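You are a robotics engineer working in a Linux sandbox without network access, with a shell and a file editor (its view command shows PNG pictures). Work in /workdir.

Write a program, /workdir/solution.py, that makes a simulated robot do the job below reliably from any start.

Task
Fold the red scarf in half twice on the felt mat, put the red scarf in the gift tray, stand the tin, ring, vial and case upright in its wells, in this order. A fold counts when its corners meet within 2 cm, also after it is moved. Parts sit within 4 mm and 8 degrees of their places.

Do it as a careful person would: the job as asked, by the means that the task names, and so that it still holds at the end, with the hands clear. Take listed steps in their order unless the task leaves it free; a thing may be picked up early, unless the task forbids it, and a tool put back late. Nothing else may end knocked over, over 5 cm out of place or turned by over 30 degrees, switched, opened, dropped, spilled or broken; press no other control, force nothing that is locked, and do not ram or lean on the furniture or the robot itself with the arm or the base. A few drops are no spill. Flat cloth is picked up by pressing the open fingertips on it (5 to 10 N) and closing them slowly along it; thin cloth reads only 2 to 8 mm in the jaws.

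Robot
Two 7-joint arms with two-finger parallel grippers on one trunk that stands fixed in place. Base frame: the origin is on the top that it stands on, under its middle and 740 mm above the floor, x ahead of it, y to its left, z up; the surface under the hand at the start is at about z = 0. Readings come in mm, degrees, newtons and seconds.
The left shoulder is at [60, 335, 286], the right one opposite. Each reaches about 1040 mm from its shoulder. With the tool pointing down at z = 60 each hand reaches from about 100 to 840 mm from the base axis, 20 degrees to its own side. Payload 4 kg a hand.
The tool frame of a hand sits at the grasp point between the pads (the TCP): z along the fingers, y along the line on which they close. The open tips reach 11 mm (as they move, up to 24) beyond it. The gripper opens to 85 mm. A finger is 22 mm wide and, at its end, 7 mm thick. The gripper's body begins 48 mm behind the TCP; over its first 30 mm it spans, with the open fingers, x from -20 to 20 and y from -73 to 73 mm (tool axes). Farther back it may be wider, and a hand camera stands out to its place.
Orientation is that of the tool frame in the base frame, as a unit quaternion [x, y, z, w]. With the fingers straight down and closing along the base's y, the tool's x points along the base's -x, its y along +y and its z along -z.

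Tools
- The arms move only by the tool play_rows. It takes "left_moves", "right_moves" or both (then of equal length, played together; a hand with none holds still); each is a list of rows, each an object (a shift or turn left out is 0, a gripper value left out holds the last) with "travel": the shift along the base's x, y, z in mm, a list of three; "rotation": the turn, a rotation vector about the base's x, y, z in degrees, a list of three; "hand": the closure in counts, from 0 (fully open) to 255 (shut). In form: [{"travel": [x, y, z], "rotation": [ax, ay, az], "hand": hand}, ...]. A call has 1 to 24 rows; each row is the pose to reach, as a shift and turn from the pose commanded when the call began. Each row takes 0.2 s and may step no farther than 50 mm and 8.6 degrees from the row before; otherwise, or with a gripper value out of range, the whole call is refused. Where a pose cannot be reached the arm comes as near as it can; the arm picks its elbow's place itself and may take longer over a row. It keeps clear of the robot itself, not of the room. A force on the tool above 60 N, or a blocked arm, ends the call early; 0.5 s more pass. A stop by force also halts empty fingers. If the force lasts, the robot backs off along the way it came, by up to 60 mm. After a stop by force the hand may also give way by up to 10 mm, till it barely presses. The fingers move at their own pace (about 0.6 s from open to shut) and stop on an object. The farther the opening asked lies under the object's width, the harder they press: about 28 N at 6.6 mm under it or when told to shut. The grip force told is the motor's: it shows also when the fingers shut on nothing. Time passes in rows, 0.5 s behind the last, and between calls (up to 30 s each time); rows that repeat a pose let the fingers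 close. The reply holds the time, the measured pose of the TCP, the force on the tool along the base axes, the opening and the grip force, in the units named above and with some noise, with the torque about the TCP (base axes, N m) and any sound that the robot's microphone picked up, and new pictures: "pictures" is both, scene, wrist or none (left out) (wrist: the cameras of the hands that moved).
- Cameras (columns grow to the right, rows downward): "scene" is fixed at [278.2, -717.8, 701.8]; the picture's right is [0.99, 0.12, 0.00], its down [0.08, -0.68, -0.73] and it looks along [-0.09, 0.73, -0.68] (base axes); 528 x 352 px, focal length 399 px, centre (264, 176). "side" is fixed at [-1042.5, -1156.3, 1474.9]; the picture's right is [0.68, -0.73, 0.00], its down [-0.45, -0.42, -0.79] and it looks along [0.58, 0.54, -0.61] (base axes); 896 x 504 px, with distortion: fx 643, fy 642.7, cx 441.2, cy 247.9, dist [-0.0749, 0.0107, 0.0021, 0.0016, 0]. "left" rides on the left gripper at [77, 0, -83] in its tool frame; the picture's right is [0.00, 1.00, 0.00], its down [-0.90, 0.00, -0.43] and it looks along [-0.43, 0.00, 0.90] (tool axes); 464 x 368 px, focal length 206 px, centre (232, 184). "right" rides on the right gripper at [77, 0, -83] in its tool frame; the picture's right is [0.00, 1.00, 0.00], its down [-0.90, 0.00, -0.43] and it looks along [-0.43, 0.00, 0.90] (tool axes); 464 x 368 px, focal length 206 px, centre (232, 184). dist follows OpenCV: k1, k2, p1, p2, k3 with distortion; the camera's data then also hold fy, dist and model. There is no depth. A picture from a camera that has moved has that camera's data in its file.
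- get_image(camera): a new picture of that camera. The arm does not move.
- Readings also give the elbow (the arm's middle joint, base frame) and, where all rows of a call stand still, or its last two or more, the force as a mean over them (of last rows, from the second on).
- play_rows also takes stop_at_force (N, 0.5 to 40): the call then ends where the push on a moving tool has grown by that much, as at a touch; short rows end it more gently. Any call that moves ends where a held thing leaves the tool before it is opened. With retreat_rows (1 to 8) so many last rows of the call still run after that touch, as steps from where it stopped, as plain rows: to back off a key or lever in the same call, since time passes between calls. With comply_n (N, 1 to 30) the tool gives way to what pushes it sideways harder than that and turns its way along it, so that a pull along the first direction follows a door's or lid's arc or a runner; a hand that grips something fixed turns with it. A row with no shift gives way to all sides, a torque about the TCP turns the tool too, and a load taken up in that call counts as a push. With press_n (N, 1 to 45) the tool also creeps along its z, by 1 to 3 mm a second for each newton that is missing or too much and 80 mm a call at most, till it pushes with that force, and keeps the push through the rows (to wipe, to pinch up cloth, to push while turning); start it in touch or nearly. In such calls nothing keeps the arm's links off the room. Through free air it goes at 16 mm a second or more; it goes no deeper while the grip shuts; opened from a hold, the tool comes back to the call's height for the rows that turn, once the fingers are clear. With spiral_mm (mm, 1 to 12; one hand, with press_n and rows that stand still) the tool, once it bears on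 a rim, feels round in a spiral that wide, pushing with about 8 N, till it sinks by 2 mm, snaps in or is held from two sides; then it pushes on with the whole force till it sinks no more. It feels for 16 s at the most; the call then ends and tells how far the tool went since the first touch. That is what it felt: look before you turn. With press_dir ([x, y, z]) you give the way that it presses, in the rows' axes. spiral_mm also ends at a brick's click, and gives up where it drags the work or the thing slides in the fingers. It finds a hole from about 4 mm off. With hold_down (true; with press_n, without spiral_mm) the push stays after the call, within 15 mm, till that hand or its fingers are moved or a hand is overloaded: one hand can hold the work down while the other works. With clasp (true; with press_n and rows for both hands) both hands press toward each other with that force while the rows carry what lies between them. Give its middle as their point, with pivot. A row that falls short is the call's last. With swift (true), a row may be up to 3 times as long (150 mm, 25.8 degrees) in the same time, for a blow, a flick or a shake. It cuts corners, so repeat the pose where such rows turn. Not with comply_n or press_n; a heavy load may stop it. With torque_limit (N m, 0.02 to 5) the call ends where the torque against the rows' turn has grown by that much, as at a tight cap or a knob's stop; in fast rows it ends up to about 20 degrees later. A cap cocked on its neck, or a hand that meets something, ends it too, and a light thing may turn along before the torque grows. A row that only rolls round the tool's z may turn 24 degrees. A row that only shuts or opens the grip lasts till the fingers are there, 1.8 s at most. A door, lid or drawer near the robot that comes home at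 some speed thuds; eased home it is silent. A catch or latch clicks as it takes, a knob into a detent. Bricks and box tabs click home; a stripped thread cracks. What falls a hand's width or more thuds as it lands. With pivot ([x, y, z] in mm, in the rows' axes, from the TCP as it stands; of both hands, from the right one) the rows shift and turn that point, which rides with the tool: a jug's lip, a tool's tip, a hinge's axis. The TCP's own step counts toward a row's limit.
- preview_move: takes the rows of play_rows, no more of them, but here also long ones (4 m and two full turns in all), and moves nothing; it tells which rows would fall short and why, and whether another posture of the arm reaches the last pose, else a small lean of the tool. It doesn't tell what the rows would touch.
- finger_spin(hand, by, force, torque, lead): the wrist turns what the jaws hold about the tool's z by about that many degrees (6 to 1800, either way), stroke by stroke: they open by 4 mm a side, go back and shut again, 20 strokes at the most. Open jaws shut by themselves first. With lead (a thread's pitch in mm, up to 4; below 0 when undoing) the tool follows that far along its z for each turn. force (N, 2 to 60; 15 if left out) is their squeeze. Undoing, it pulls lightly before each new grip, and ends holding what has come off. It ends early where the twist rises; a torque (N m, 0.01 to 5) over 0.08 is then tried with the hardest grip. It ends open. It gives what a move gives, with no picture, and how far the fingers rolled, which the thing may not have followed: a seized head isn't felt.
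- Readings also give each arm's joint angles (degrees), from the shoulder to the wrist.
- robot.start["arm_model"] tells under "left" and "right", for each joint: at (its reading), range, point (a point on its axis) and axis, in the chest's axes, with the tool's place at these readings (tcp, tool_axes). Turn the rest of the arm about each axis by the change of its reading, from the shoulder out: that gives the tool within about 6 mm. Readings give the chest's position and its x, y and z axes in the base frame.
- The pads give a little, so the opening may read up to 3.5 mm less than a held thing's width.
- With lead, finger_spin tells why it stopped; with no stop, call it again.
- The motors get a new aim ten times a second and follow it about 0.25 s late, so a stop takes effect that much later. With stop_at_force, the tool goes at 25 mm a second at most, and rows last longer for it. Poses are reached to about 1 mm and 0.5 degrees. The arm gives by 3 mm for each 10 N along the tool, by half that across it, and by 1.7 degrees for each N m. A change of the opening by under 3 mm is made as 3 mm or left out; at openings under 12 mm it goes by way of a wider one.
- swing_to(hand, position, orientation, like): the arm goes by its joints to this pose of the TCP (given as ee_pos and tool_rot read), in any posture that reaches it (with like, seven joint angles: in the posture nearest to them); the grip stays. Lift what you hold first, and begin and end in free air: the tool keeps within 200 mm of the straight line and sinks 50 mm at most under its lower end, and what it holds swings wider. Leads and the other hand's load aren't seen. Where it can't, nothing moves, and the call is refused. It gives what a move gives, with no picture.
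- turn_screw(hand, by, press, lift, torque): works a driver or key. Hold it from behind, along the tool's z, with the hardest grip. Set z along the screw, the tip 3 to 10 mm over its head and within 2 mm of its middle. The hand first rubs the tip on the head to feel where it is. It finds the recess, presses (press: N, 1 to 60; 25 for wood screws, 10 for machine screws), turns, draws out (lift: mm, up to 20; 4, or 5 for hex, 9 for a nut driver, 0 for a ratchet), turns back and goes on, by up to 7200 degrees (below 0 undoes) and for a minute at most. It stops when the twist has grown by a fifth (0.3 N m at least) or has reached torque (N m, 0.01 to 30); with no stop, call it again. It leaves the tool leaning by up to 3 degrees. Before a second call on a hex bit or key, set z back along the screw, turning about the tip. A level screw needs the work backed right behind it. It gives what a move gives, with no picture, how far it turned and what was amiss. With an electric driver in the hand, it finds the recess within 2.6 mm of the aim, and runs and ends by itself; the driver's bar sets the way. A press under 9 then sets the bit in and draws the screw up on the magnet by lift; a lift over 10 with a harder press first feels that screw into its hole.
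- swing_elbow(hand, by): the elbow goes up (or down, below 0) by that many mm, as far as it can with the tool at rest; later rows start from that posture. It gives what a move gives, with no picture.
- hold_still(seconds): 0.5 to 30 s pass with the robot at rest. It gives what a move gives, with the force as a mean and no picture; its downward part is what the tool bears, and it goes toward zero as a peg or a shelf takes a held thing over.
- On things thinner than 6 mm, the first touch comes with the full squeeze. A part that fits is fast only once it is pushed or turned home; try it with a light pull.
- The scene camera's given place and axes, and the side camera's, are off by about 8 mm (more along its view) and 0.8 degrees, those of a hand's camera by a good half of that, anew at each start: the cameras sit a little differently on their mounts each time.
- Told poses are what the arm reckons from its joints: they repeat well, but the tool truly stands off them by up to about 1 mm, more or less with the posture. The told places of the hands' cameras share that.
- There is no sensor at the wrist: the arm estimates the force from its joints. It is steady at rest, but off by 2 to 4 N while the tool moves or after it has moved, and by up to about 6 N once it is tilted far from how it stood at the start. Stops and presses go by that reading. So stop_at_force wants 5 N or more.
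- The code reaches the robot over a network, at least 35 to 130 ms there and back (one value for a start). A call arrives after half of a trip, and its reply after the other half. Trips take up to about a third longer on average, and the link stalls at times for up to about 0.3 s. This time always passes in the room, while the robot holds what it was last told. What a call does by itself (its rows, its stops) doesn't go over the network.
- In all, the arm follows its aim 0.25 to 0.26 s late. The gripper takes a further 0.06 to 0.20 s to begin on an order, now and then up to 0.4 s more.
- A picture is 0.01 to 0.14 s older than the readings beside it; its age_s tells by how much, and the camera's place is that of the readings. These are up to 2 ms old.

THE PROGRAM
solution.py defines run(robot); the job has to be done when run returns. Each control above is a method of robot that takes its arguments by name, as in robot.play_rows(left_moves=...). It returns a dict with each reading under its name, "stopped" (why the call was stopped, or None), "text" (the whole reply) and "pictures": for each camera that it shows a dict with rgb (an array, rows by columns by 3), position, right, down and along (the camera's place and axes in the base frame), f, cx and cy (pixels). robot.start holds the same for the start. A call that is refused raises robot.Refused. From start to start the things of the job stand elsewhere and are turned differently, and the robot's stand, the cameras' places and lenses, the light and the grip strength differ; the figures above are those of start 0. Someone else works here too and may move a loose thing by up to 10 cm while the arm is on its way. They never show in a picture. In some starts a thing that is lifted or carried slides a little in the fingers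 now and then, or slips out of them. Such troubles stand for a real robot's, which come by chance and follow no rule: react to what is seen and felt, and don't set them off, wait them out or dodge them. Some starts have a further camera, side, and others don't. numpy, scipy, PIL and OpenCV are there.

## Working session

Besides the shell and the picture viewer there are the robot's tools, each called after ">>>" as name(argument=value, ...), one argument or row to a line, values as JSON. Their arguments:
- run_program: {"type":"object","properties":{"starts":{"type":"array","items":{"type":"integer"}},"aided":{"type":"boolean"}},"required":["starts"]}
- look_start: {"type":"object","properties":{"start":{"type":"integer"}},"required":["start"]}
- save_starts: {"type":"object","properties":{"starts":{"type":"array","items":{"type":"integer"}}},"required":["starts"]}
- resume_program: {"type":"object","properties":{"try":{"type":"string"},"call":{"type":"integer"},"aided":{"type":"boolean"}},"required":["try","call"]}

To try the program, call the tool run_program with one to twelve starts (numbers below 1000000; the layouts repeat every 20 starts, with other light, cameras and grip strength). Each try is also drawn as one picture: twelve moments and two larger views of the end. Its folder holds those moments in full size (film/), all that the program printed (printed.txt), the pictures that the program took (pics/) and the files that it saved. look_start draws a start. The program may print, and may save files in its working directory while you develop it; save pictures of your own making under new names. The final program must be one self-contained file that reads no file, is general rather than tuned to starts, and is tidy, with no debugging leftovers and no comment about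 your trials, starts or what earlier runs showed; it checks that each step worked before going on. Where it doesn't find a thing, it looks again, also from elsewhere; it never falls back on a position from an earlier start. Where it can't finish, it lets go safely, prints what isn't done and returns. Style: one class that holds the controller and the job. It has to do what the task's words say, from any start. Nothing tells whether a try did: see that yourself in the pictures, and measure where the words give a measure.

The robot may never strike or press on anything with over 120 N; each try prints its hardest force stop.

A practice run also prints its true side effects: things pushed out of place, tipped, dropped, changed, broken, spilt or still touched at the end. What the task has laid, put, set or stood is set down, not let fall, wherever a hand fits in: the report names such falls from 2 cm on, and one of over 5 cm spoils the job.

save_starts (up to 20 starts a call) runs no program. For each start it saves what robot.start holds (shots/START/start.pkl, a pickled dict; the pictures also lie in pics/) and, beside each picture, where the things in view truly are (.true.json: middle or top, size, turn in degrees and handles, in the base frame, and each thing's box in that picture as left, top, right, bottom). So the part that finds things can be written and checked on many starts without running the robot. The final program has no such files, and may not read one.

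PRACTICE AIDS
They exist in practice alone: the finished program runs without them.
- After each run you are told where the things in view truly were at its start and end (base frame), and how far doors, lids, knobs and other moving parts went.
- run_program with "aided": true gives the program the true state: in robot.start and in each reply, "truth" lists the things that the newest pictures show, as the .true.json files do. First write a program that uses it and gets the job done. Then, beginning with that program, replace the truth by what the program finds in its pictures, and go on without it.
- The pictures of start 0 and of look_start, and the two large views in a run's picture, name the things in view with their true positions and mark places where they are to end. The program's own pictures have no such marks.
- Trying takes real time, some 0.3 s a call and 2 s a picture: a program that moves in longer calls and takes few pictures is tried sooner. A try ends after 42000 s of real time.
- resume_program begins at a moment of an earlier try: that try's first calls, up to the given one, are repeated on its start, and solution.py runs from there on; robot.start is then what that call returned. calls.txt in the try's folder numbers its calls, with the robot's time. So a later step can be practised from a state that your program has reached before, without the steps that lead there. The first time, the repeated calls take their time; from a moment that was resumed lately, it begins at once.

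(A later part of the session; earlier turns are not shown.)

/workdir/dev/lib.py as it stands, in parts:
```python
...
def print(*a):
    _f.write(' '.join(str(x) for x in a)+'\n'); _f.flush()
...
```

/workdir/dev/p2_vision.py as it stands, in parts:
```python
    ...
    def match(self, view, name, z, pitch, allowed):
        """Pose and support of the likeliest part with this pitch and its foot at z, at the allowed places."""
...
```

>>> run_program(
  starts=[484,485,486,488,489,491,492,494,497,500],
  aided=true,
)

```text
start 484: the program ran to its end; ended at 330 s after 195 calls; force stops 0; side effects: none; picture: runs/230_start484/film.png
truly, at the start (base frame, mm): red scarf middle [400.0, 53.0, 3.0], its own corners [[220.0, 233.0, 3.0], [220.0, -127.0, 3.0], [580.0, -127.0, 3.0], [580.0, 233.0, 3.0]], 100% lying open; felt mat top [460.0, 73.0, 3.0], turned 90.0 degrees; gift tray top [292.0, -337.0, 4.0], turned 90.0 degrees; hair pin tin middle [566.0, -609.0, 13.0], turned 148.0 degrees; wooden scarf ring middle [144.0, -638.0, 13.0], turned 179.0 degrees; glitter vial middle [202.0, -559.0, 21.0], turned -104.0 degrees; brooch case middle [487.0, -625.0, 15.0], turned 161.0 degrees; small wicker basket middle [498.0, -390.0, 20.0], turned -91.0 degrees; gift tray middle [292.0, -377.0, 15.0], turned -90.0 degrees
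truly, at the end (base frame, mm): red scarf middle [400.0, 53.0, 3.0], its own corners [[220.0, 233.0, 3.0], [220.0, -127.0, 3.0], [580.0, -127.0, 3.0], [580.0, 233.0, 3.0]], 100% lying open; felt mat top [460.0, 73.0, 3.0], turned 90.0 degrees; gift tray top [294.0, -339.0, 4.0], turned 90.0 degrees; hair pin tin middle [369.0, -484.0, 21.0], turned 87.0 degrees; wooden scarf ring middle [311.0, -485.0, 21.0], turned -116.0 degrees; glitter vial middle [268.0, -486.0, 29.0], turned 56.0 degrees; brooch case middle [487.0, -625.0, 15.0], turned 161.0 degrees; gift tray middle [294.0, -379.0, 15.0], turned -90.0 degrees; small wicker basket middle [498.0, -390.0, 20.0], turned -91.0 degrees; bare hair stick middle [232.0, -746.0, 22.0], turned -90.0 degrees; folded teal t-shirt middle [345.0, 468.0, 31.0], turned -89.0 degrees; bare hair stick middle [232.0, -784.0, 22.0], turned -90.0 degrees; stick rest middle [210.0, -785.0, 11.0], turned -90.0 degrees; folded teal t-shirt middle [355.0, 472.0, 10.0], turned -91.0 degrees; bare hair stick middle [232.0, -822.0, 22.0], turned -90.0 degrees
enough

start 485: the program ran to its end; ended at 363 s after 191 calls; force stops 0; side effects: none; picture: runs/230_start485/film.png
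truly, at the start (base frame, mm): red scarf middle [400.0, 353.0, 3.0], its own corners [[220.0, 533.0, 3.0], [220.0, 173.0, 3.0], [580.0, 173.0, 3.0], [580.0, 533.0, 3.0]], 100% lying open; felt mat top [460.0, 373.0, 3.0], turned 90.0 degrees; gift tray top [292.0, -37.0, 4.0], turned 90.0 degrees; hair pin tin middle [571.0, -369.0, 13.0], turned -5.0 degrees; wooden scarf ring middle [125.0, -100.0, 13.0], turned -146.0 degrees; glitter vial middle [258.0, -361.0, 21.0], turned -35.0 degrees; brooch case middle [419.0, -350.0, 15.0], turned 14.0 degrees; small wicker basket middle [527.0, -110.0, 20.0], turned -92.0 degrees; gift tray middle [292.0, -77.0, 15.0], turned -90.0 degrees; bare hair stick middle [232.0, -446.0, 22.0], turned -90.0 degrees
truly, at the end (base frame, mm): red scarf middle [400.0, 353.0, 3.0], its own corners [[220.0, 533.0, 3.0], [220.0, 173.0, 3.0], [580.0, 173.0, 3.0], [580.0, 533.0, 3.0]], 100% lying open; felt mat top [460.0, 373.0, 3.0], turned 90.0 degrees; gift tray top [296.0, -36.0, 4.0], turned 88.0 degrees; hair pin tin middle [366.0, -185.0, 21.0], turned -97.0 degrees; wooden scarf ring middle [309.0, -184.0, 21.0], turned -58.0 degrees; glitter vial middle [265.0, -183.0, 29.0], turned -2.0 degrees; brooch case middle [419.0, -350.0, 15.0], turned 14.0 degrees; gift tray middle [295.0, -76.0, 15.0], turned -92.0 degrees; small wicker basket middle [527.0, -110.0, 20.0], turned -92.0 degrees; bare hair stick middle [232.0, -446.0, 22.0], turned -90.0 degrees; bare hair stick middle [232.0, -484.0, 22.0], turned -90.0 degrees; stick rest middle [210.0, -485.0, 11.0], turned -90.0 degrees; bare hair stick middle [232.0, -522.0, 22.0], turned -90.0 degrees; folded teal t-shirt middle [345.0, 768.0, 31.0], turned -89.0 degrees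; folded teal t-shirt middle [355.0, 772.0, 10.0], turned -91.0 degrees
enough

start 486: the program ran to its end; ended at 283 s after 159 calls; force stops 0; side effects: none; picture: runs/230_start486/film.png
truly, at the start (base frame, mm): red scarf middle [400.0, -47.0, 3.0], its own corners [[220.0, 133.0, 3.0], [220.0, -227.0, 3.0], [580.0, -227.0, 3.0], [580.0, 133.0, 3.0]], 100% lying open; felt mat top [460.0, -27.0, 3.0], turned 90.0 degrees; gift tray top [292.0, -437.0, 4.0], turned 90.0 degrees; hair pin tin middle [270.0, -767.0, 13.0], turned 86.0 degrees; wooden scarf ring middle [413.0, -722.0, 13.0], turned 141.0 degrees; glitter vial middle [91.0, -730.0, 21.0], turned -140.0 degrees; brooch case middle [123.0, -661.0, 15.0], turned 90.0 degrees; small wicker basket middle [496.0, -487.0, 20.0], turned -90.0 degrees; gift tray middle [292.0, -477.0, 15.0], turned -90.0 degrees
truly, at the end (base frame, mm): red scarf middle [400.0, -47.0, 3.0], its own corners [[220.0, 133.0, 3.0], [220.0, -227.0, 3.0], [580.0, -227.0, 3.0], [580.0, 133.0, 3.0]], 100% lying open; felt mat top [460.0, -27.0, 3.0], turned 90.0 degrees; gift tray top [293.0, -439.0, 4.0], turned 90.0 degrees; hair pin tin middle [366.0, -585.0, 21.0], turned -6.0 degrees; wooden scarf ring middle [309.0, -586.0, 21.0], turned 35.0 degrees; glitter vial middle [264.0, -586.0, 29.0], turned -10.0 degrees; brooch case middle [123.0, -661.0, 15.0], turned 90.0 degrees; gift tray middle [293.0, -479.0, 15.0], turned -90.0 degrees; small wicker basket middle [496.0, -487.0, 20.0], turned -90.0 degrees; bare hair stick middle [232.0, -846.0, 22.0], turned -90.0 degrees; folded teal t-shirt middle [345.0, 368.0, 31.0], turned -89.0 degrees; folded teal t-shirt middle [355.0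, 372.0, 10.0], turned -91.0 degrees; bare hair stick middle [232.0, -884.0, 22.0], turned -90.0 degrees; stick rest middle [210.0, -885.0, 11.0], turned -90.0 degrees; bare hair stick middle [232.0, -922.0, 22.0], turned -90.0 degrees
enough

start 488: the program ran to its end; ended at 816 s after 444 calls; force stops 0; side effects: none; picture: runs/230_start488/film.png
truly, at the start (base frame, mm): red scarf middle [400.0, 353.0, 3.0], its own corners [[220.0, 533.0, 3.0], [220.0, 173.0, 3.0], [580.0, 173.0, 3.0], [580.0, 533.0, 3.0]], 100% lying open; felt mat top [460.0, 373.0, 3.0], turned 90.0 degrees; gift tray top [292.0, -38.0, 4.0], turned 90.0 degrees; hair pin tin middle [267.0, -333.0, 13.0], turned -120.0 degrees; wooden scarf ring middle [85.0, -215.0, 13.0], turned -64.0 degrees; glitter vial middle [418.0, -371.0, 21.0], turned 118.0 degrees; brooch case middle [506.0, -316.0, 15.0], turned 105.0 degrees; small wicker basket middle [502.0, -87.0, 20.0], turned -92.0 degrees; gift tray middle [292.0, -78.0, 15.0], turned -90.0 degrees; bare hair stick middle [232.0, -447.0, 22.0], turned -90.0 degrees; bare hair stick middle [232.0, -485.0, 22.0], turned -90.0 degrees; stick rest middle [210.0, -485.0, 11.0], turned -90.0 degrees; bare hair stick middle [232.0, -523.0, 22.0], turned -90.0 degrees
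truly, at the end (base frame, mm): red scarf middle [400.0, 353.0, 3.0], its own corners [[220.0, 533.0, 3.0], [220.0, 173.0, 3.0], [580.0, 173.0, 3.0], [580.0, 533.0, 3.0]], 100% lying open; felt mat top [460.0, 373.0, 3.0], turned 90.0 degrees; gift tray top [293.0, -36.0, 4.0], turned 90.0 degrees; hair pin tin middle [366.0, -184.0, 21.0], turned -150.0 degrees; wooden scarf ring middle [420.0, -371.0, 45.0], turned 174.0 degrees; glitter vial middle [421.0, -372.0, 21.0], turned 2.0 degrees; brooch case middle [506.0, -316.0, 15.0], turned 105.0 degrees; bare hair stick middle [232.0, -485.0, 22.0], turned -90.0 degrees; bare hair stick middle [232.0, -447.0, 22.0], turned -90.0 degrees; bare hair stick middle [232.0, -523.0, 22.0], turned -90.0 degrees; stick rest middle [210.0, -485.0, 11.0], turned -90.0 degrees; pearl bead middle [260.0, -630.0, 11.0], turned -90.0 degrees; pearl bead middle [210.0, -630.0, 11.0], turned -90.0 degrees; spacer bead middle [160.0, -630.0, 8.0], turned -90.0 degrees; bead tray middle [210.0, -730.0, 5.0], turned -90.0 degrees; folded teal t-shirt middle [345.0, 768.0, 31.0], turned -89.0 degrees
the ring is not in sight

start 489: the program ran to its end; ended at 320 s after 170 calls; force stops 0; side effects: none; picture: runs/230_start489/film.png
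truly, at the start (base frame, mm): red scarf middle [350.0, -97.0, 3.0], its own corners [[170.0, 83.0, 3.0], [170.0, -277.0, 3.0], [530.0, -277.0, 3.0], [530.0, 83.0, 3.0]], 100% lying open; felt mat top [410.0, -77.0, 3.0], turned 90.0 degrees; gift tray top [242.0, -488.0, 4.0], turned 90.0 degrees; hair pin tin middle [11.0, -748.0, 13.0], turned 102.0 degrees; wooden scarf ring middle [230.0, -786.0, 13.0], turned 176.0 degrees; glitter vial middle [86.0, -677.0, 21.0], turned -39.0 degrees; brooch case middle [464.0, -746.0, 15.0], turned -91.0 degrees; small wicker basket middle [462.0, -536.0, 20.0], turned -96.0 degrees; gift tray middle [242.0, -528.0, 15.0], turned -90.0 degrees
truly, at the end (base frame, mm): red scarf middle [350.0, -97.0, 3.0], its own corners [[170.0, 83.0, 3.0], [170.0, -277.0, 3.0], [530.0, -277.0, 3.0], [530.0, 83.0, 3.0]], 100% lying open; felt mat top [410.0, -77.0, 3.0], turned 90.0 degrees; gift tray top [242.0, -488.0, 4.0], turned 90.0 degrees; hair pin tin middle [316.0, -635.0, 21.0], turned -168.0 degrees; wooden scarf ring middle [260.0, -628.0, 26.0], turned 99.0 degrees; glitter vial middle [214.0, -636.0, 29.0], turned -94.0 degrees; brooch case middle [464.0, -746.0, 15.0], turned -91.0 degrees; gift tray middle [242.0, -528.0, 15.0], turned -90.0 degrees; small wicker basket middle [462.0, -536.0, 20.0], turned -96.0 degrees; bare hair stick middle [182.0, -897.0, 22.0], turned -90.0 degrees; folded teal t-shirt middle [295.0, 318.0, 31.0], turned -89.0 degrees; folded teal t-shirt middle [305.0, 322.0, 10.0], turned -91.0 degrees; bare hair stick middle [182.0, -935.0, 22.0], turned -90.0 degrees; stick rest middle [160.0, -935.0, 11.0], turned -90.0 degrees; bare hair stick middle [182.0, -973.0, 22.0], turned -90.0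 degrees; teal t-shirt middle [598.0, 402.0, 40.0], its own corners (two of the hem, then the upper outer ends) [[519.0, 397.0, 9.0], [591.0, 406.0, 9.0], [647.0, 303.0, 9.0], [543.0, 479.0, 9.0]], the middle of its top edge [682.0, 379.0, 13.0], 20% lying open
enough

start 491: the program ran to its end; ended at 334 s after 189 calls; force stops 0; side effects: none; picture: runs/230_start491/film.png
truly, at the start (base frame, mm): red scarf middle [400.0, 53.0, 3.0], its own corners [[220.0, 233.0, 3.0], [220.0, -127.0, 3.0], [580.0, -127.0, 3.0], [580.0, 233.0, 3.0]], 100% lying open; felt mat top [460.0, 73.0, 3.0], turned 90.0 degrees; gift tray top [292.0, -337.0, 4.0], turned 90.0 degrees; hair pin tin middle [389.0, -616.0, 13.0], turned -72.0 degrees; wooden scarf ring middle [167.0, -580.0, 13.0], turned 93.0 degrees; glitter vial middle [100.0, -637.0, 21.0], turned 35.0 degrees; brooch case middle [513.0, -626.0, 15.0], turned 39.0 degrees; bare hair stick middle [232.0, -822.0, 22.0], turned -90.0 degrees; bare hair stick middle [232.0, -784.0, 22.0], turned -90.0 degrees; bare hair stick middle [232.0, -746.0, 22.0], turned -90.0 degrees; stick rest middle [210.0, -785.0, 11.0], turned -90.0 degrees; spacer bead middle [160.0, -930.0, 8.0], turned -90.0 degrees; pearl bead middle [210.0, -930.0, 11.0], turned -90.0 degrees; pearl bead middle [260.0, -930.0, 11.0], turned -90.0 degrees; small wicker basket middle [522.0, -391.0, 20.0], turned -99.0 degrees; bead tray middle [210.0, -1030.0, 5.0], turned -90.0 degrees
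truly, at the end (base frame, mm): red scarf middle [400.0, 53.0, 3.0], its own corners [[220.0, 233.0, 3.0], [220.0, -127.0, 3.0], [580.0, -127.0, 3.0], [580.0, 233.0, 3.0]], 100% lying open; felt mat top [460.0, 73.0, 3.0], turned 90.0 degrees; gift tray top [291.0, -336.0, 4.0], turned 90.0 degrees; hair pin tin middle [366.0, -484.0, 21.0], turned -169.0 degrees; wooden scarf ring middle [305.0, -486.0, 27.0], turned 168.0 degrees; glitter vial middle [252.0, -497.0, 37.0], turned 119.0 degrees; brooch case middle [513.0, -626.0, 15.0], turned 39.0 degrees; gift tray middle [291.0, -376.0, 15.0], turned -90.0 degrees; small wicker basket middle [522.0, -391.0, 20.0], turned -99.0 degrees; bare hair stick middle [232.0, -746.0, 22.0], turned -90.0 degrees; folded teal t-shirt middle [345.0, 468.0, 31.0], turned -89.0 degrees; bare hair stick middle [232.0, -784.0, 22.0], turned -90.0 degrees; stick rest middle [210.0, -785.0, 11.0], turned -90.0 degrees; folded teal t-shirt middle [355.0, 472.0, 10.0], turned -91.0 degrees; bare hair stick middle [232.0, -822.0, 22.0], turned -90.0 degrees
the hand cannot get at the vial

start 492: the program ran to its end; ended at 363 s after 193 calls; force stops 0; side effects: none; picture: runs/230_start492/film.png
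truly, at the start (base frame, mm): red scarf middle [350.0, 3.0, 3.0], its own corners [[170.0, 183.0, 3.0], [170.0, -177.0, 3.0], [530.0, -177.0, 3.0], [530.0, 183.0, 3.0]], 100% lying open; felt mat top [410.0, 23.0, 3.0], turned 90.0 degrees; gift tray top [242.0, -387.0, 4.0], turned 90.0 degrees; hair pin tin middle [75.0, -614.0, 13.0], turned 163.0 degrees; wooden scarf ring middle [369.0, -690.0, 13.0], turned 30.0 degrees; glitter vial middle [469.0, -695.0, 21.0], turned -77.0 degrees; brooch case middle [290.0, -664.0, 15.0], turned -11.0 degrees; bare hair stick middle [182.0, -796.0, 22.0], turned -90.0 degrees; bare hair stick middle [182.0, -834.0, 22.0], turned -90.0 degrees; bare hair stick middle [182.0, -872.0, 22.0], turned -90.0 degrees; stick rest middle [160.0, -835.0, 11.0], turned -90.0 degrees; pearl bead middle [210.0, -980.0, 11.0], turned -90.0 degrees; pearl bead middle [160.0, -980.0, 11.0], turned -90.0 degrees; spacer bead middle [110.0, -980.0, 8.0], turned -90.0 degrees; bead tray middle [160.0, -1080.0, 5.0], turned -90.0 degrees; gift tray middle [242.0, -427.0, 15.0], turned -90.0 degrees
truly, at the end (base frame, mm): red scarf middle [350.0, 3.0, 3.0], its own corners [[170.0, 183.0, 3.0], [170.0, -177.0, 3.0], [530.0, -177.0, 3.0], [530.0, 183.0, 3.0]], 100% lying open; felt mat top [410.0, 23.0, 3.0], turned 90.0 degrees; gift tray top [241.0, -386.0, 4.0], turned 90.0 degrees; hair pin tin middle [316.0, -533.0, 21.0], turned -105.0 degrees; wooden scarf ring middle [262.0, -547.0, 29.0], turned -61.0 degrees; glitter vial middle [469.0, -695.0, 21.0], turned -77.0 degrees; brooch case middle [290.0, -664.0, 15.0], turned -11.0 degrees; gift tray middle [241.0, -426.0, 15.0], turned -90.0 degrees; small wicker basket middle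 [457.0, -438.0, 20.0], turned -92.0 degrees; bare hair stick middle [182.0, -796.0, 22.0], turned -90.0 degrees; folded teal t-shirt middle [295.0, 418.0, 31.0], turned -89.0 degrees; bare hair stick middle [182.0, -834.0, 22.0], turned -90.0 degrees; stick rest middle [160.0, -835.0, 11.0], turned -90.0 degrees; folded teal t-shirt middle [305.0, 422.0, 10.0], turned -91.0 degrees; bare hair stick middle [182.0, -872.0, 22.0], turned -90.0 degrees; teal t-shirt middle [598.0, 502.0, 40.0], its own corners (two of the hem, then the upper outer ends) [[519.0, 497.0, 9.0], [591.0, 506.0, 9.0], [647.0, 404.0, 9.0], [543.0, 579.0, 9.0]], the middle of its top edge [682.0, 480.0, 13.0], 20% lying open
the parts do not stay in their wells

start 494: the program ran to its end; ended at 248 s after 140 calls; force stops 0; side effects: none; picture: runs/230_start494/film.png
truly, at the start (base frame, mm): red scarf middle [400.0, 53.0, 3.0], its own corners [[220.0, 233.0, 3.0], [220.0, -127.0, 3.0], [580.0, -127.0, 3.0], [580.0, 233.0, 3.0]], 100% lying open; felt mat top [460.0, 73.0, 3.0], turned 90.0 degrees; gift tray top [292.0, -338.0, 4.0], turned 90.0 degrees; hair pin tin middle [150.0, -597.0, 13.0], turned -50.0 degrees; wooden scarf ring middle [526.0, -609.0, 13.0], turned 136.0 degrees; glitter vial middle [460.0, -618.0, 21.0], turned 139.0 degrees; brooch case middle [388.0, -598.0, 15.0], turned -114.0 degrees; bare hair stick middle [232.0, -747.0, 22.0], turned -90.0 degrees; small wicker basket middle [496.0, -387.0, 20.0], turned -90.0 degrees; bare hair stick middle [232.0, -785.0, 22.0], turned -90.0 degrees; gift tray middle [292.0, -378.0, 15.0], turned -90.0 degrees; stick rest middle [210.0, -785.0, 11.0], turned -90.0 degrees; bare hair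 stick middle [232.0, -823.0, 22.0], turned -90.0 degrees; hair stick pattern card middle [619.0, -945.0, 133.0], turned -90.0 degrees
truly, at the end (base frame, mm): red scarf middle [400.0, 53.0, 3.0], its own corners [[220.0, 233.0, 3.0], [220.0, -127.0, 3.0], [580.0, -127.0, 3.0], [580.0, 233.0, 3.0]], 100% lying open; felt mat top [460.0, 73.0, 3.0], turned 90.0 degrees; gift tray top [293.0, -339.0, 4.0], turned 90.0 degrees; hair pin tin middle [366.0, -486.0, 21.0], turned 39.0 degrees; wooden scarf ring middle [308.0, -481.0, 25.0], turned 27.0 degrees; glitter vial middle [266.0, -486.0, 29.0], turned -70.0 degrees; brooch case middle [388.0, -598.0, 15.0], turned -114.0 degrees; gift tray middle [292.0, -379.0, 15.0], turned -90.0 degrees; small wicker basket middle [496.0, -387.0, 20.0], turned -90.0 degrees; bare hair stick middle [232.0, -747.0, 22.0], turned -90.0 degrees; folded teal t-shirt middle [345.0, 468.0, 31.0], turned -89.0 degrees; bare hair stick middle [232.0, -785.0, 22.0], turned -90.0 degrees; stick rest middle [210.0, -785.0, 11.0], turned -90.0 degrees; folded teal t-shirt middle [355.0, 472.0, 10.0], turned -91.0 degrees; bare hair stick middle [232.0, -823.0, 22.0], turned -90.0 degrees
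enough

start 497: the program ran to its end; ended at 385 s after 207 calls; force stops 0; side effects: none; picture: runs/230_start497/film.png
truly, at the start (base frame, mm): red scarf middle [400.0, 353.0, 3.0], its own corners [[220.0, 533.0, 3.0], [220.0, 173.0, 3.0], [580.0, 173.0, 3.0], [580.0, 533.0, 3.0]], 100% lying open; felt mat top [460.0, 373.0, 3.0], turned 90.0 degrees; gift tray top [292.0, -37.0, 4.0], turned 90.0 degrees; hair pin tin middle [339.0, -333.0, 13.0], turned 129.0 degrees; wooden scarf ring middle [109.0, -187.0, 13.0], turned 130.0 degrees; glitter vial middle [527.0, -282.0, 21.0], turned -107.0 degrees; brooch case middle [194.0, -327.0, 15.0], turned -143.0 degrees; small wicker basket middle [516.0, -85.0, 20.0], turned -87.0 degrees; gift tray middle [292.0, -77.0, 15.0], turned -90.0 degrees
truly, at the end (base frame, mm): red scarf middle [400.0, 353.0, 3.0], its own corners [[220.0, 533.0, 3.0], [220.0, 173.0, 3.0], [580.0, 173.0, 3.0], [580.0, 533.0, 3.0]], 100% lying open; felt mat top [460.0, 373.0, 3.0], turned 90.0 degrees; gift tray top [292.0, -42.0, 4.0], turned 91.0 degrees; hair pin tin middle [367.0, -187.0, 21.0], turned 39.0 degrees; wooden scarf ring middle [309.0, -189.0, 21.0], turned -134.0 degrees; glitter vial middle [265.0, -188.0, 29.0], turned -68.0 degrees; brooch case middle [194.0, -327.0, 15.0], turned -143.0 degrees; gift tray middle [292.0, -82.0, 15.0], turned -89.0 degrees; small wicker basket middle [516.0, -85.0, 20.0], turned -87.0 degrees; bare hair stick middle [232.0, -446.0, 22.0], turned -90.0 degrees; bare hair stick middle [232.0, -484.0, 22.0], turned -90.0 degrees; stick rest middle [210.0, -485.0, 11.0], turned -90.0 degrees; bare hair stick middle [232.0, -522.0, 22.0], turned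 -90.0 degrees; folded teal t-shirt middle [345.0, 768.0, 31.0], turned -89.0 degrees; folded teal t-shirt middle [355.0, 772.0, 10.0], turned -91.0 degrees
enough

start 500: the program ran to its end; ended at 289 s after 171 calls; force stops 0; side effects: none; picture: runs/230_start500/film.png
truly, at the start (base frame, mm): red scarf middle [400.0, 353.0, 3.0], its own corners [[220.0, 533.0, 3.0], [220.0, 173.0, 3.0], [580.0, 173.0, 3.0], [580.0, 533.0, 3.0]], 100% lying open; felt mat top [460.0, 373.0, 3.0], turned 90.0 degrees; gift tray top [292.0, -37.0, 4.0], turned 90.0 degrees; hair pin tin middle [81.0, -224.0, 13.0], turned -163.0 degrees; wooden scarf ring middle [187.0, -309.0, 13.0], turned 4.0 degrees; glitter vial middle [101.0, -143.0, 21.0], turned -26.0 degrees; brooch case middle [392.0, -306.0, 15.0], turned -133.0 degrees; small wicker basket middle [504.0, -78.0, 20.0], turned -91.0 degrees; gift tray middle [292.0, -77.0, 15.0], turned -90.0 degrees
truly, at the end (base frame, mm): red scarf middle [400.0, 353.0, 3.0], its own corners [[220.0, 533.0, 3.0], [220.0, 173.0, 3.0], [580.0, 173.0, 3.0], [580.0, 533.0, 3.0]], 100% lying open; felt mat top [460.0, 373.0, 3.0], turned 90.0 degrees; gift tray top [294.0, -38.0, 4.0], turned 90.0 degrees; hair pin tin middle [369.0, -185.0, 21.0], turned 108.0 degrees; wooden scarf ring middle [312.0, -186.0, 21.0], turned -90.0 degrees; glitter vial middle [268.0, -186.0, 29.0], turned 118.0 degrees; brooch case middle [392.0, -306.0, 15.0], turned -133.0 degrees; gift tray middle [294.0, -78.0, 15.0], turned -90.0 degrees; small wicker basket middle [504.0, -78.0, 20.0], turned -91.0 degrees; bare hair stick middle [232.0, -446.0, 22.0], turned -90.0 degrees; bare hair stick middle [232.0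, -484.0, 22.0], turned -90.0 degrees; stick rest middle [210.0, -485.0, 11.0], turned -90.0 degrees; bare hair stick middle [232.0, -522.0, 22.0], turned -90.0 degrees; folded teal t-shirt middle [345.0, 768.0, 31.0], turned -89.0 degrees; folded teal t-shirt middle [355.0, 772.0, 10.0], turned -91.0 degrees
enough
```

```bash
cd /workdir; for s in 488 489 491 492 494; do echo == $s; grep "^R \(dropped\|astray\|fetched\|fallen\|stood\|seated ring\|wells\|FAIL\)" runs/230_start$s/log.txt | cut -c1-130 | uniq | head -24; done; for s in 484 485 486 497 500; do echo == $s;  grep "^R \(dropped\|astray\|fetched\|fallen\|stood\|FAIL\)" runs/230_start$s/log.txt | cut -c1-130;  grep "^R wells" runs/230_start$s/log.txt | tail -1; done
```

```text
== 488
R wells [293.2,-183.8,-0.0]
R wells [293.5,-185.1,-0.2] tin+[-1,1,0]t0
R dropped ring [7,-6] [-1,-1,25] tilt 17
R seated ring seen [-2.8,-0.4,2.9] 0.87 true [-0.9,-1.0,4.0] tilt 17
R wells [293.4,-185.1,0.2] tin+[-1,1,0]t0 ring+[0,0,4]t17
R dropped vial [-8,4] [-10,4,37] tilt 0
R seated ring seen [-2.7,-0.5,2.5] 0.85 true [-0.8,-1.0,4.0] tilt 17
R wells [293.3,-185.0,0.2] tin+[-1,1,0]t0 ring+[0,0,4]t17 vial-[-10,5,8]t0
R astray vial [-0.3,0.0] yaw -169 36.0 tilt 0
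R fetched vial [420,-371,21] origin [420,-371,0] tilt 0
R seated ring seen [1.9,-0.5,1.1] 0.5 true [-0.8,-1.1,4.0] tilt 17
R wells [293.3,-184.9,0.1] tin+[-1,1,0]t0 ring-[0,0,4]t17 vial-[154,-185,-8]t0
R astray ring [0.3,0.7] yaw -168 -154.0 tilt 17
R fetched ring [420,-371,45] origin [420,-371,0] tilt 2
R seated ring seen [-0.0,0.1,-3.2] 0.06 true [110.0,-188.3,24.0] tilt 2
R wells [293.5,-182.6,-0.4] tin+[-1,-1,0]t0 ring-[110,-188,24]t2 vial-[156,-189,-8]t0
R fallen ring [233.3,-467.8,91.5] 0.36 true [420.0, -371.0, 45.0] 174.0 2
R stood ring False [420.0, -371.0, 45.0] 2
R fallen ring [123.1,-395.3,93.9] 0.27 true [420.0, -371.0, 45.0] 174.0 2
R stood ring False [420.0, -371.0, 45.0] 2
R fallen ring [183.8,-463.6,178.3] 0.23 true [420.0, -371.0, 45.0] 174.0 2
R stood ring False [420.0, -371.0, 45.0] 2
R fallen ring [432.6,-117.5,78.9] 0.24 true [420.0, -371.0, 45.0] 174.0 2
R stood ring False [420.0, -371.0, 45.0] 2
== 489
R wells [241.7,-634.6,0.1]
R wells [241.8,-635.6,-0.0] tin+[0,0,0]t0
R dropped ring [8,11] [2,8,26] tilt 24
R seated ring seen [0.2,3.1,1.4] 0.71 true [1.9,7.1,5.0] tilt 24
R wells [241.6,-635.2,0.2] tin+[0,0,0]t0 ring+[2,7,5]t24
R dropped vial [2,9] [2,-18,27] tilt 89
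R seated ring seen [0.6,2.5,0.3] 0.71 true [1.9,7.0,5.0] tilt 24
R wells [241.6,-635.1,0.2] tin+[0,0,0]t0 ring+[2,7,5]t24 vial-[2,-18,-2]t89
R astray vial [-0.4,4.1] yaw 87 1.0 tilt 89
R fetched vial [83,-678,11] origin [86,-678,0] tilt 90
R seated ring seen [0.3,3.2,0.3] 0.71 true [1.9,6.9,5.0] tilt 25
R wells [241.6,-635.0,0.3] tin+[0,0,0]t0 ring+[2,7,5]t25 vial-[-132,-43,-18]t90
R seated ring seen [0.6,2.8,0.2] 0.7 true [2.0,7.1,5.0] tilt 25
R wells [241.5,-635.2,0.2] tin+[0,0,0]t0 ring+[2,7,5]t25 vial-[-132,-42,-18]t90
R fallen vial [87.1,-677.3,5.9] 0.78 true [83.0, -677.0, 11.0] -90.0 90
R stood vial True [83.0, -677.0, 21.0] 0
R seated ring seen [0.6,3.1,0.8] 0.74 true [1.8,7.0,5.0] tilt 25
R wells [241.7,-635.0,0.3] tin+[0,0,0]t0 ring+[2,7,5]t25 vial+[0,-1,0]t0
R FAIL RuntimeError: enough
== 491
R wells [292.7,-484.0,0.0]
R wells [293.0,-484.0,-0.0]
R wells [292.8,-483.9,0.0]
R wells [293.0,-484.0,-0.1] tin+[2,0,0]t0
R dropped ring [-15,-12] [-2,-3,27] tilt 40
R seated ring seen [0.5,1.6,2.6] 0.62 true [-3.6,-3.0,6.0] tilt 40
R wells [294.1,-484.0,-0.1] tin+[2,0,0]t0 ring+[-2,-3,6]t40
R dropped vial [-14,-14] [-13,-15,37] tilt 0
R seated ring seen [0.2,1.4,3.2] 0.66 true [-3.8,-3.1,6.0] tilt 40
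R wells [294.3,-483.8,-0.1] tin+[2,0,0]t0 ring+[-2,-3,6]t40 vial-[-10,-15,8]t0
R astray vial [-2.0,-0.5] yaw -158 120.0 tilt 0
R fetched vial [254,-499,37] origin [101,-637,0] tilt 0
R seated ring seen [0.0,1.5,2.9] 0.64 true [-3.8,-3.0,6.0] tilt 40
R wells [294.3,-484.0,-0.1] tin+[2,0,0]t0 ring+[-2,-3,6]t40 vial-[-10,-15,8]t0
R astray vial [-2.0,-0.6] yaw -158 120.0 tilt 0
R fetched vial [252,-498,37] origin [101,-637,0] tilt 0
R seated ring seen [0.3,1.3,2.1] 0.68 true [-4.0,-2.8,6.0] tilt 39
R wells [292.5,-483.1,-0.5] tin+[1,0,0]t0 ring+[-2,-2,6]t39 vial-[-12,-14,8]t0
R astray vial [-1.9,-0.4] yaw -160 119.0 tilt 0
R fetched vial [252,-498,37] origin [101,-637,0] tilt 0
R seated ring seen [0.1,1.3,2.8] 0.65 true [-3.9,-2.8,6.0] tilt 39
R wells [292.4,-483.0,-0.5] tin+[1,0,0]t0 ring+[-2,-2,6]t39 vial-[-12,-14,8]t0
R astray vial [-2.7,-0.9] yaw -156 119.0 tilt 0
R fetched vial [252,-497,37] origin [101,-637,0] tilt 0
== 492
R wells [241.7,-534.5,0.1]
R wells [241.6,-534.6,0.1]
R wells [241.7,-535.3,-0.1] tin+[0,1,0]t0
R dropped ring [6,-12] [5,-14,29] tilt 0
R seated ring seen [1.0,-0.1,0.4] 0.05 true [4.7,-14.4,8.0] tilt 0
R wells [241.8,-534.8,0.5] tin+[0,1,0]t0 ring-[4,-14,8]t0
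R astray ring [0.9,1.1] yaw 102 -61.0 tilt 0
R fetched ring [263,-549,29] origin [369,-691,0] tilt 0
R seated ring seen [-1.0,0.9,-2.9] 0.04 true [4.8,-14.2,8.0] tilt 0
R wells [241.7,-534.9,0.3] tin+[0,1,0]t0 ring-[4,-14,8]t0
R astray ring [0.5,0.4] yaw 97 -61.0 tilt 0
R fetched ring [263,-549,29] origin [369,-691,0] tilt 0
R seated ring seen [0.0,-1.2,-2.1] 0.09 true [4.9,-13.9,8.0] tilt 0
R wells [241.6,-535.1,0.1] tin+[-1,1,0]t0 ring-[4,-14,8]t0
R astray ring [0.9,1.1] yaw 92 -61.0 tilt 0
R fetched ring [262,-548,29] origin [369,-691,0] tilt 0
R seated ring seen [0.7,-1.0,-0.4] 0.02 true [5.0,-14.1,8.0] tilt 0
R wells [240.5,-533.9,0.1] tin+[-1,1,0]t0 ring-[4,-14,8]t0
R astray ring [0.7,1.1] yaw 98 -61.0 tilt 0
R fetched ring [262,-548,29] origin [369,-691,0] tilt 0
R seated ring seen [0.4,-0.4,-2.5] 0.04 true [5.1,-14.1,8.0] tilt 0
R wells [240.4,-533.9,0.1] tin+[-1,1,0]t0 ring-[4,-14,8]t0
R astray ring [0.6,0.9] yaw 88 -61.0 tilt 0
R fetched ring [262,-548,29] origin [369,-691,0] tilt 0
== 494
R wells [291.6,-484.7,-0.1]
R wells [291.6,-486.1,-0.4] tin+[0,0,0]t0
R dropped ring [-4,11] [0,5,25] tilt 21
R seated ring seen [-1.0,1.6,1.7] 0.76 true [-0.2,5.1,4.0] tilt 21
R wells [291.7,-486.0,-0.3] tin+[0,0,0]t0 ring+[0,5,4]t21
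R dropped vial [-14,2] [-13,2,37] tilt 0
R seated ring seen [-0.9,2.0,1.5] 0.73 true [-0.1,5.3,4.0] tilt 21
R wells [291.6,-486.2,-0.2] tin+[0,0,0]t0 ring+[0,5,4]t21 vial-[-14,2,8]t0
R astray vial [-2.2,-1.0] yaw -173 53.0 tilt 0
R fetched vial [462,-619,21] origin [460,-619,0] tilt 0
R seated ring seen [-1.1,1.5,1.7] 0.77 true [-0.2,5.0,4.0] tilt 21
R wells [291.7,-485.9,-0.3] tin+[0,0,0]t0 ring+[0,5,4]t21 vial-[198,-133,-8]t0
R seated ring seen [-1.2,2.0,1.4] 0.7 true [-0.2,5.0,4.0] tilt 21
R wells [291.7,-486.0,-0.2] tin+[0,0,0]t0 ring+[0,5,4]t21 vial+[2,0,0]t0
R FAIL RuntimeError: enough
== 484
R dropped ring [-11,-12] [-12,-12,29] tilt 0
R astray ring [1.2,-0.3] yaw 72 -92.0 tilt 0
R fetched ring [144,-638,13] origin [143,-639,0] tilt 0
R dropped vial [8,-7] [8,-6,37] tilt 0
R FAIL RuntimeError: enough
R wells [295.7,-485.8,0.3] tin+[1,2,0]t0 ring+[0,1,0]t0 vial+[2,0,0]t0
== 485
R dropped ring [-14,-13] [-13,-12,29] tilt 0
R astray ring [0.2,-1.1] yaw -138 125.0 tilt 0
R fetched ring [127,-101,13] origin [125,-101,0] tilt 0
R dropped vial [1,-9] [-4,21,27] tilt 89
R astray vial [0.6,-6.6] yaw 86 -3.0 tilt 89
R fetched vial [271,-364,12] origin [258,-362,0] tilt 90
R fallen vial [263.7,-364.5,184.2] 0.85 true [271.0, -364.0, 12.0] -92.0 90
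R stood vial True [266.0, -368.0, 21.0] 0
R FAIL RuntimeError: enough
R wells [291.7,-183.7,-1.5] tin+[1,1,0]t0 ring+[1,0,0]t0 vial+[1,-1,0]t0
== 486
R dropped ring [4,10] [1,1,21] tilt 0
R dropped vial [-10,13] [-10,11,37] tilt 0
R astray vial [-2.0,0.2] yaw -170 -58.0 tilt 0
R fetched vial [92,-730,21] origin [90,-730,0] tilt 0
R FAIL RuntimeError: enough
R wells [291.4,-586.2,0.2] tin+[-1,1,0]t0 ring+[0,0,0]t0 vial+[-2,0,0]t0
== 497
R dropped ring [-16,11] [-17,12,29] tilt 0
R astray ring [0.3,-0.2] yaw 143 49.0 tilt 0
R fetched ring [108,-186,13] origin [108,-186,0] tilt 0
R dropped vial [-1,11] [-1,-19,27] tilt 89
R astray vial [-0.2,5.7] yaw 88 -179.0 tilt 89
R fetched vial [262,-204,27] origin [526,-282,0] tilt 89
R astray vial [-0.1,6.2] yaw 88 -179.0 tilt 89
R fetched vial [528,-282,11] origin [526,-282,0] tilt 90
R fallen vial [530.1,-281.3,0.8] 0.9 true [528.0, -282.0, 11.0] 91.0 90
R stood vial True [442.0, -280.0, 12.0] 90
R fallen vial [445.4,-279.8,186.4] 0.86 true [442.0, -280.0, 12.0] 88.0 90
R stood vial True [444.0, -282.0, 21.0] 0
R FAIL RuntimeError: enough
R wells [292.5,-188.0,0.7] tin+[-1,1,0]t0 ring+[-1,0,0]t0 vial+[-1,1,0]t0
== 500
R dropped ring [-6,7] [-1,1,26] tilt 22
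R astray ring [0.1,-2.1] yaw 106 -14.0 tilt 22
R fetched ring [189,-309,13] origin [188,-309,0] tilt 0
R dropped vial [-15,13] [-15,14,37] tilt 0
R astray vial [-1.7,-0.9] yaw -170 -118.0 tilt 0
R fetched vial [103,-142,21] origin [102,-143,0] tilt 0
R FAIL RuntimeError: enough
R wells [296.3,-186.1,0.1] tin+[1,0,0]t0 ring+[2,-1,0]t0 vial+[2,-1,0]t0
```

```bash
cd /workdir; python3 - <<'E'
import re,glob,json,numpy as np
for name in ('ring','vial','tin','case'):
    R=[]
    for f in glob.glob('runs/*/log.txt'):
        if int(f[5:8])<140: continue
        for l in open(f):
            m=re.match(rf'R seated {name} seen (\S+) (\S+) true (\S+) tilt (\S+)',l)
            if m: R.append(json.loads(m[1])+[float(m[2])]+json.loads(m[3])+[float(m[4])])
    R=np.array(R); good=(R[:,6]<1.5)&(R[:,7]<3)&(np.hypot(R[:,4],R[:,5])<4)
    G=R[good]; print(name,len(G),'xy',np.percentile(np.hypot(G[:,0],G[:,1]),[50,90,98,100]).round(1),'z',np.percentile(G[:,2],[0,50,90,100]).round(1),'sup',np.percentile(G[:,3],[0,2,10,50]).round(2))
    B=R[~good&(R[:,3]>0.55)]; print(np.unique(B[:,[0,1,2,3,6,7]].round(1),axis=0)[::3])
E
grep "fetch_back" runs/230_start492/log.txt | cut -c1-230 | head -14
```

```text
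ring 89 xy [0.8 1.1 1.3 1.4] z [-1.   0.8  2.9  3.8] sup [0.87 0.88 0.92 0.97]
[[-2.8 -0.4  2.9  0.9  4.  17. ]
 [-1.1  1.5  1.7  0.8  4.  21. ]
 [-0.9  2.   1.5  0.7  4.  21. ]
 [-0.1  1.5  2.9  0.7  6.  39. ]
 [ 0.1  1.3  2.8  0.6  6.  39. ]
 [ 0.2  3.1  1.4  0.7  5.  24. ]
 [ 0.5  1.6  2.6  0.6  6.  40. ]
 [ 0.6  3.1  0.8  0.7  5.  25. ]]
vial 56 xy [0.6 1.3 1.6 1.7] z [-0.8  0.3  0.9  1.7] sup [0.87 0.88 0.94 0.96]
[[-0.6 -6.8 -2.9  0.6 -2.  89. ]]
tin 166 xy [0.4 1.2 1.4 1.9] z [-0.4  0.7  1.2  1.9] sup [0.97 0.97 0.98 0.99]
[[-1.1  0.2  4.8  1.   3.5 10. ]]
case 18 xy [1.3 2.3 2.8 3. ] z [-1.5  0.2  1.1  1.7] sup [0.85 0.85 0.87 0.93]
[]
[104 fetch_back ] r2 t=184.5 r[264.1,-548.2,95.0] F[-1,-1,0] w53.2 g0 q[-52,21,-6,130,5,29,117]
[105 fetch_back ] r2 t=187.1 r[264.0,-547.7,53.8] F[-1,1,-1] w53.2 g0 q[-51,28,-5,133,7,19,115] tin[316,-534,20]y-105t0 stopped in row 9 (right hand): the force on the tool changed by as much as was asked; the commanded pose now l
[106 fetch_back ] r1 t=187.9 r[264.0,-547.8,53.8] F[-1,1,-1] w53.2 g0 q[-50,28,-5,133,7,20,115]
[112 fetch_back ] r3 t=198.9 r[263.3,-548.6,95.6] F[-1,-1,1] w53.2 g0 q[-23,22,32,132,-23,32,-33]
[113 fetch_back ] r3 t=201.7 r[263.6,-548.4,53.4] F[-1,-1,3] w53.2 g0 q[-30,28,24,134,-31,22,-26] tin[315,-534,20]y-105t0 stopped in row 10 (right hand): the force on the tool changed by as much as was asked; the commanded pose no
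[114 fetch_back ] r2 t=202.4 r[263.7,-548.1,53.6] F[-1,0,1] w53.2 g1 q[-28,28,24,134,-30,22,-26] tin[315,-534,21]y-105t1
[121 fetch_back ] r2 t=217.0 r[263.9,-547.7,96.1] F[-1,-1,0] w53.2 g0 q[-48,21,-1,130,1,30,91]
[122 fetch_back ] r3 t=219.8 r[263.2,-547.8,50.5] F[-1,0,2] w53.2 g0 q[-48,28,-1,133,1,19,91] tin[314,-533,21]y-105t0 ring[262,-548,29]y-61t0 tray[241,-427,15]y-90t0 stopped in row 10 (right hand): the force on the tool changed by
[123 fetch_back ] r1 t=220.6 r[264.1,-548.5,50.7] F[-1,-1,1] w53.2 g0 q[-48,28,-1,133,1,19,91]
[129 fetch_back ] r4 t=233.4 r[262.2,-546.6,96.5] F[-2,-1,0] w53.2 g0 q[-17,23,39,132,-27,33,-58]
[130 fetch_back ] r3 t=236.2 r[263.1,-546.7,50.4] F[-1,-2,2] w53.2 g0 q[-25,30,29,134,-38,24,-49] stopped in row 10 (right hand): the force on the tool changed by as much as was asked; the commanded pose now lies on the row's line
[131 fetch_back ] r1 t=236.9 r[263.2,-546.8,50.4] F[-1,-1,2] w53.2 g0 q[-25,30,29,134,-38,24,-49]
[138 fetch_back ] r3 t=253.7 r[262.4,-547.3,96.2] F[-1,-1,2] w53.2 g0 q[-60,21,-16,130,12,29,140]
[139 fetch_back ] r2 t=256.5 r[262.8,-546.8,53.6] F[-3,-1,2] w53.2 g0 q[-56,28,-12,133,16,20,136] tin[314,-534,20]y-105t0 stopped in row 10 (right hand): the force on the tool changed by as much as was asked; the commanded pose no
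```

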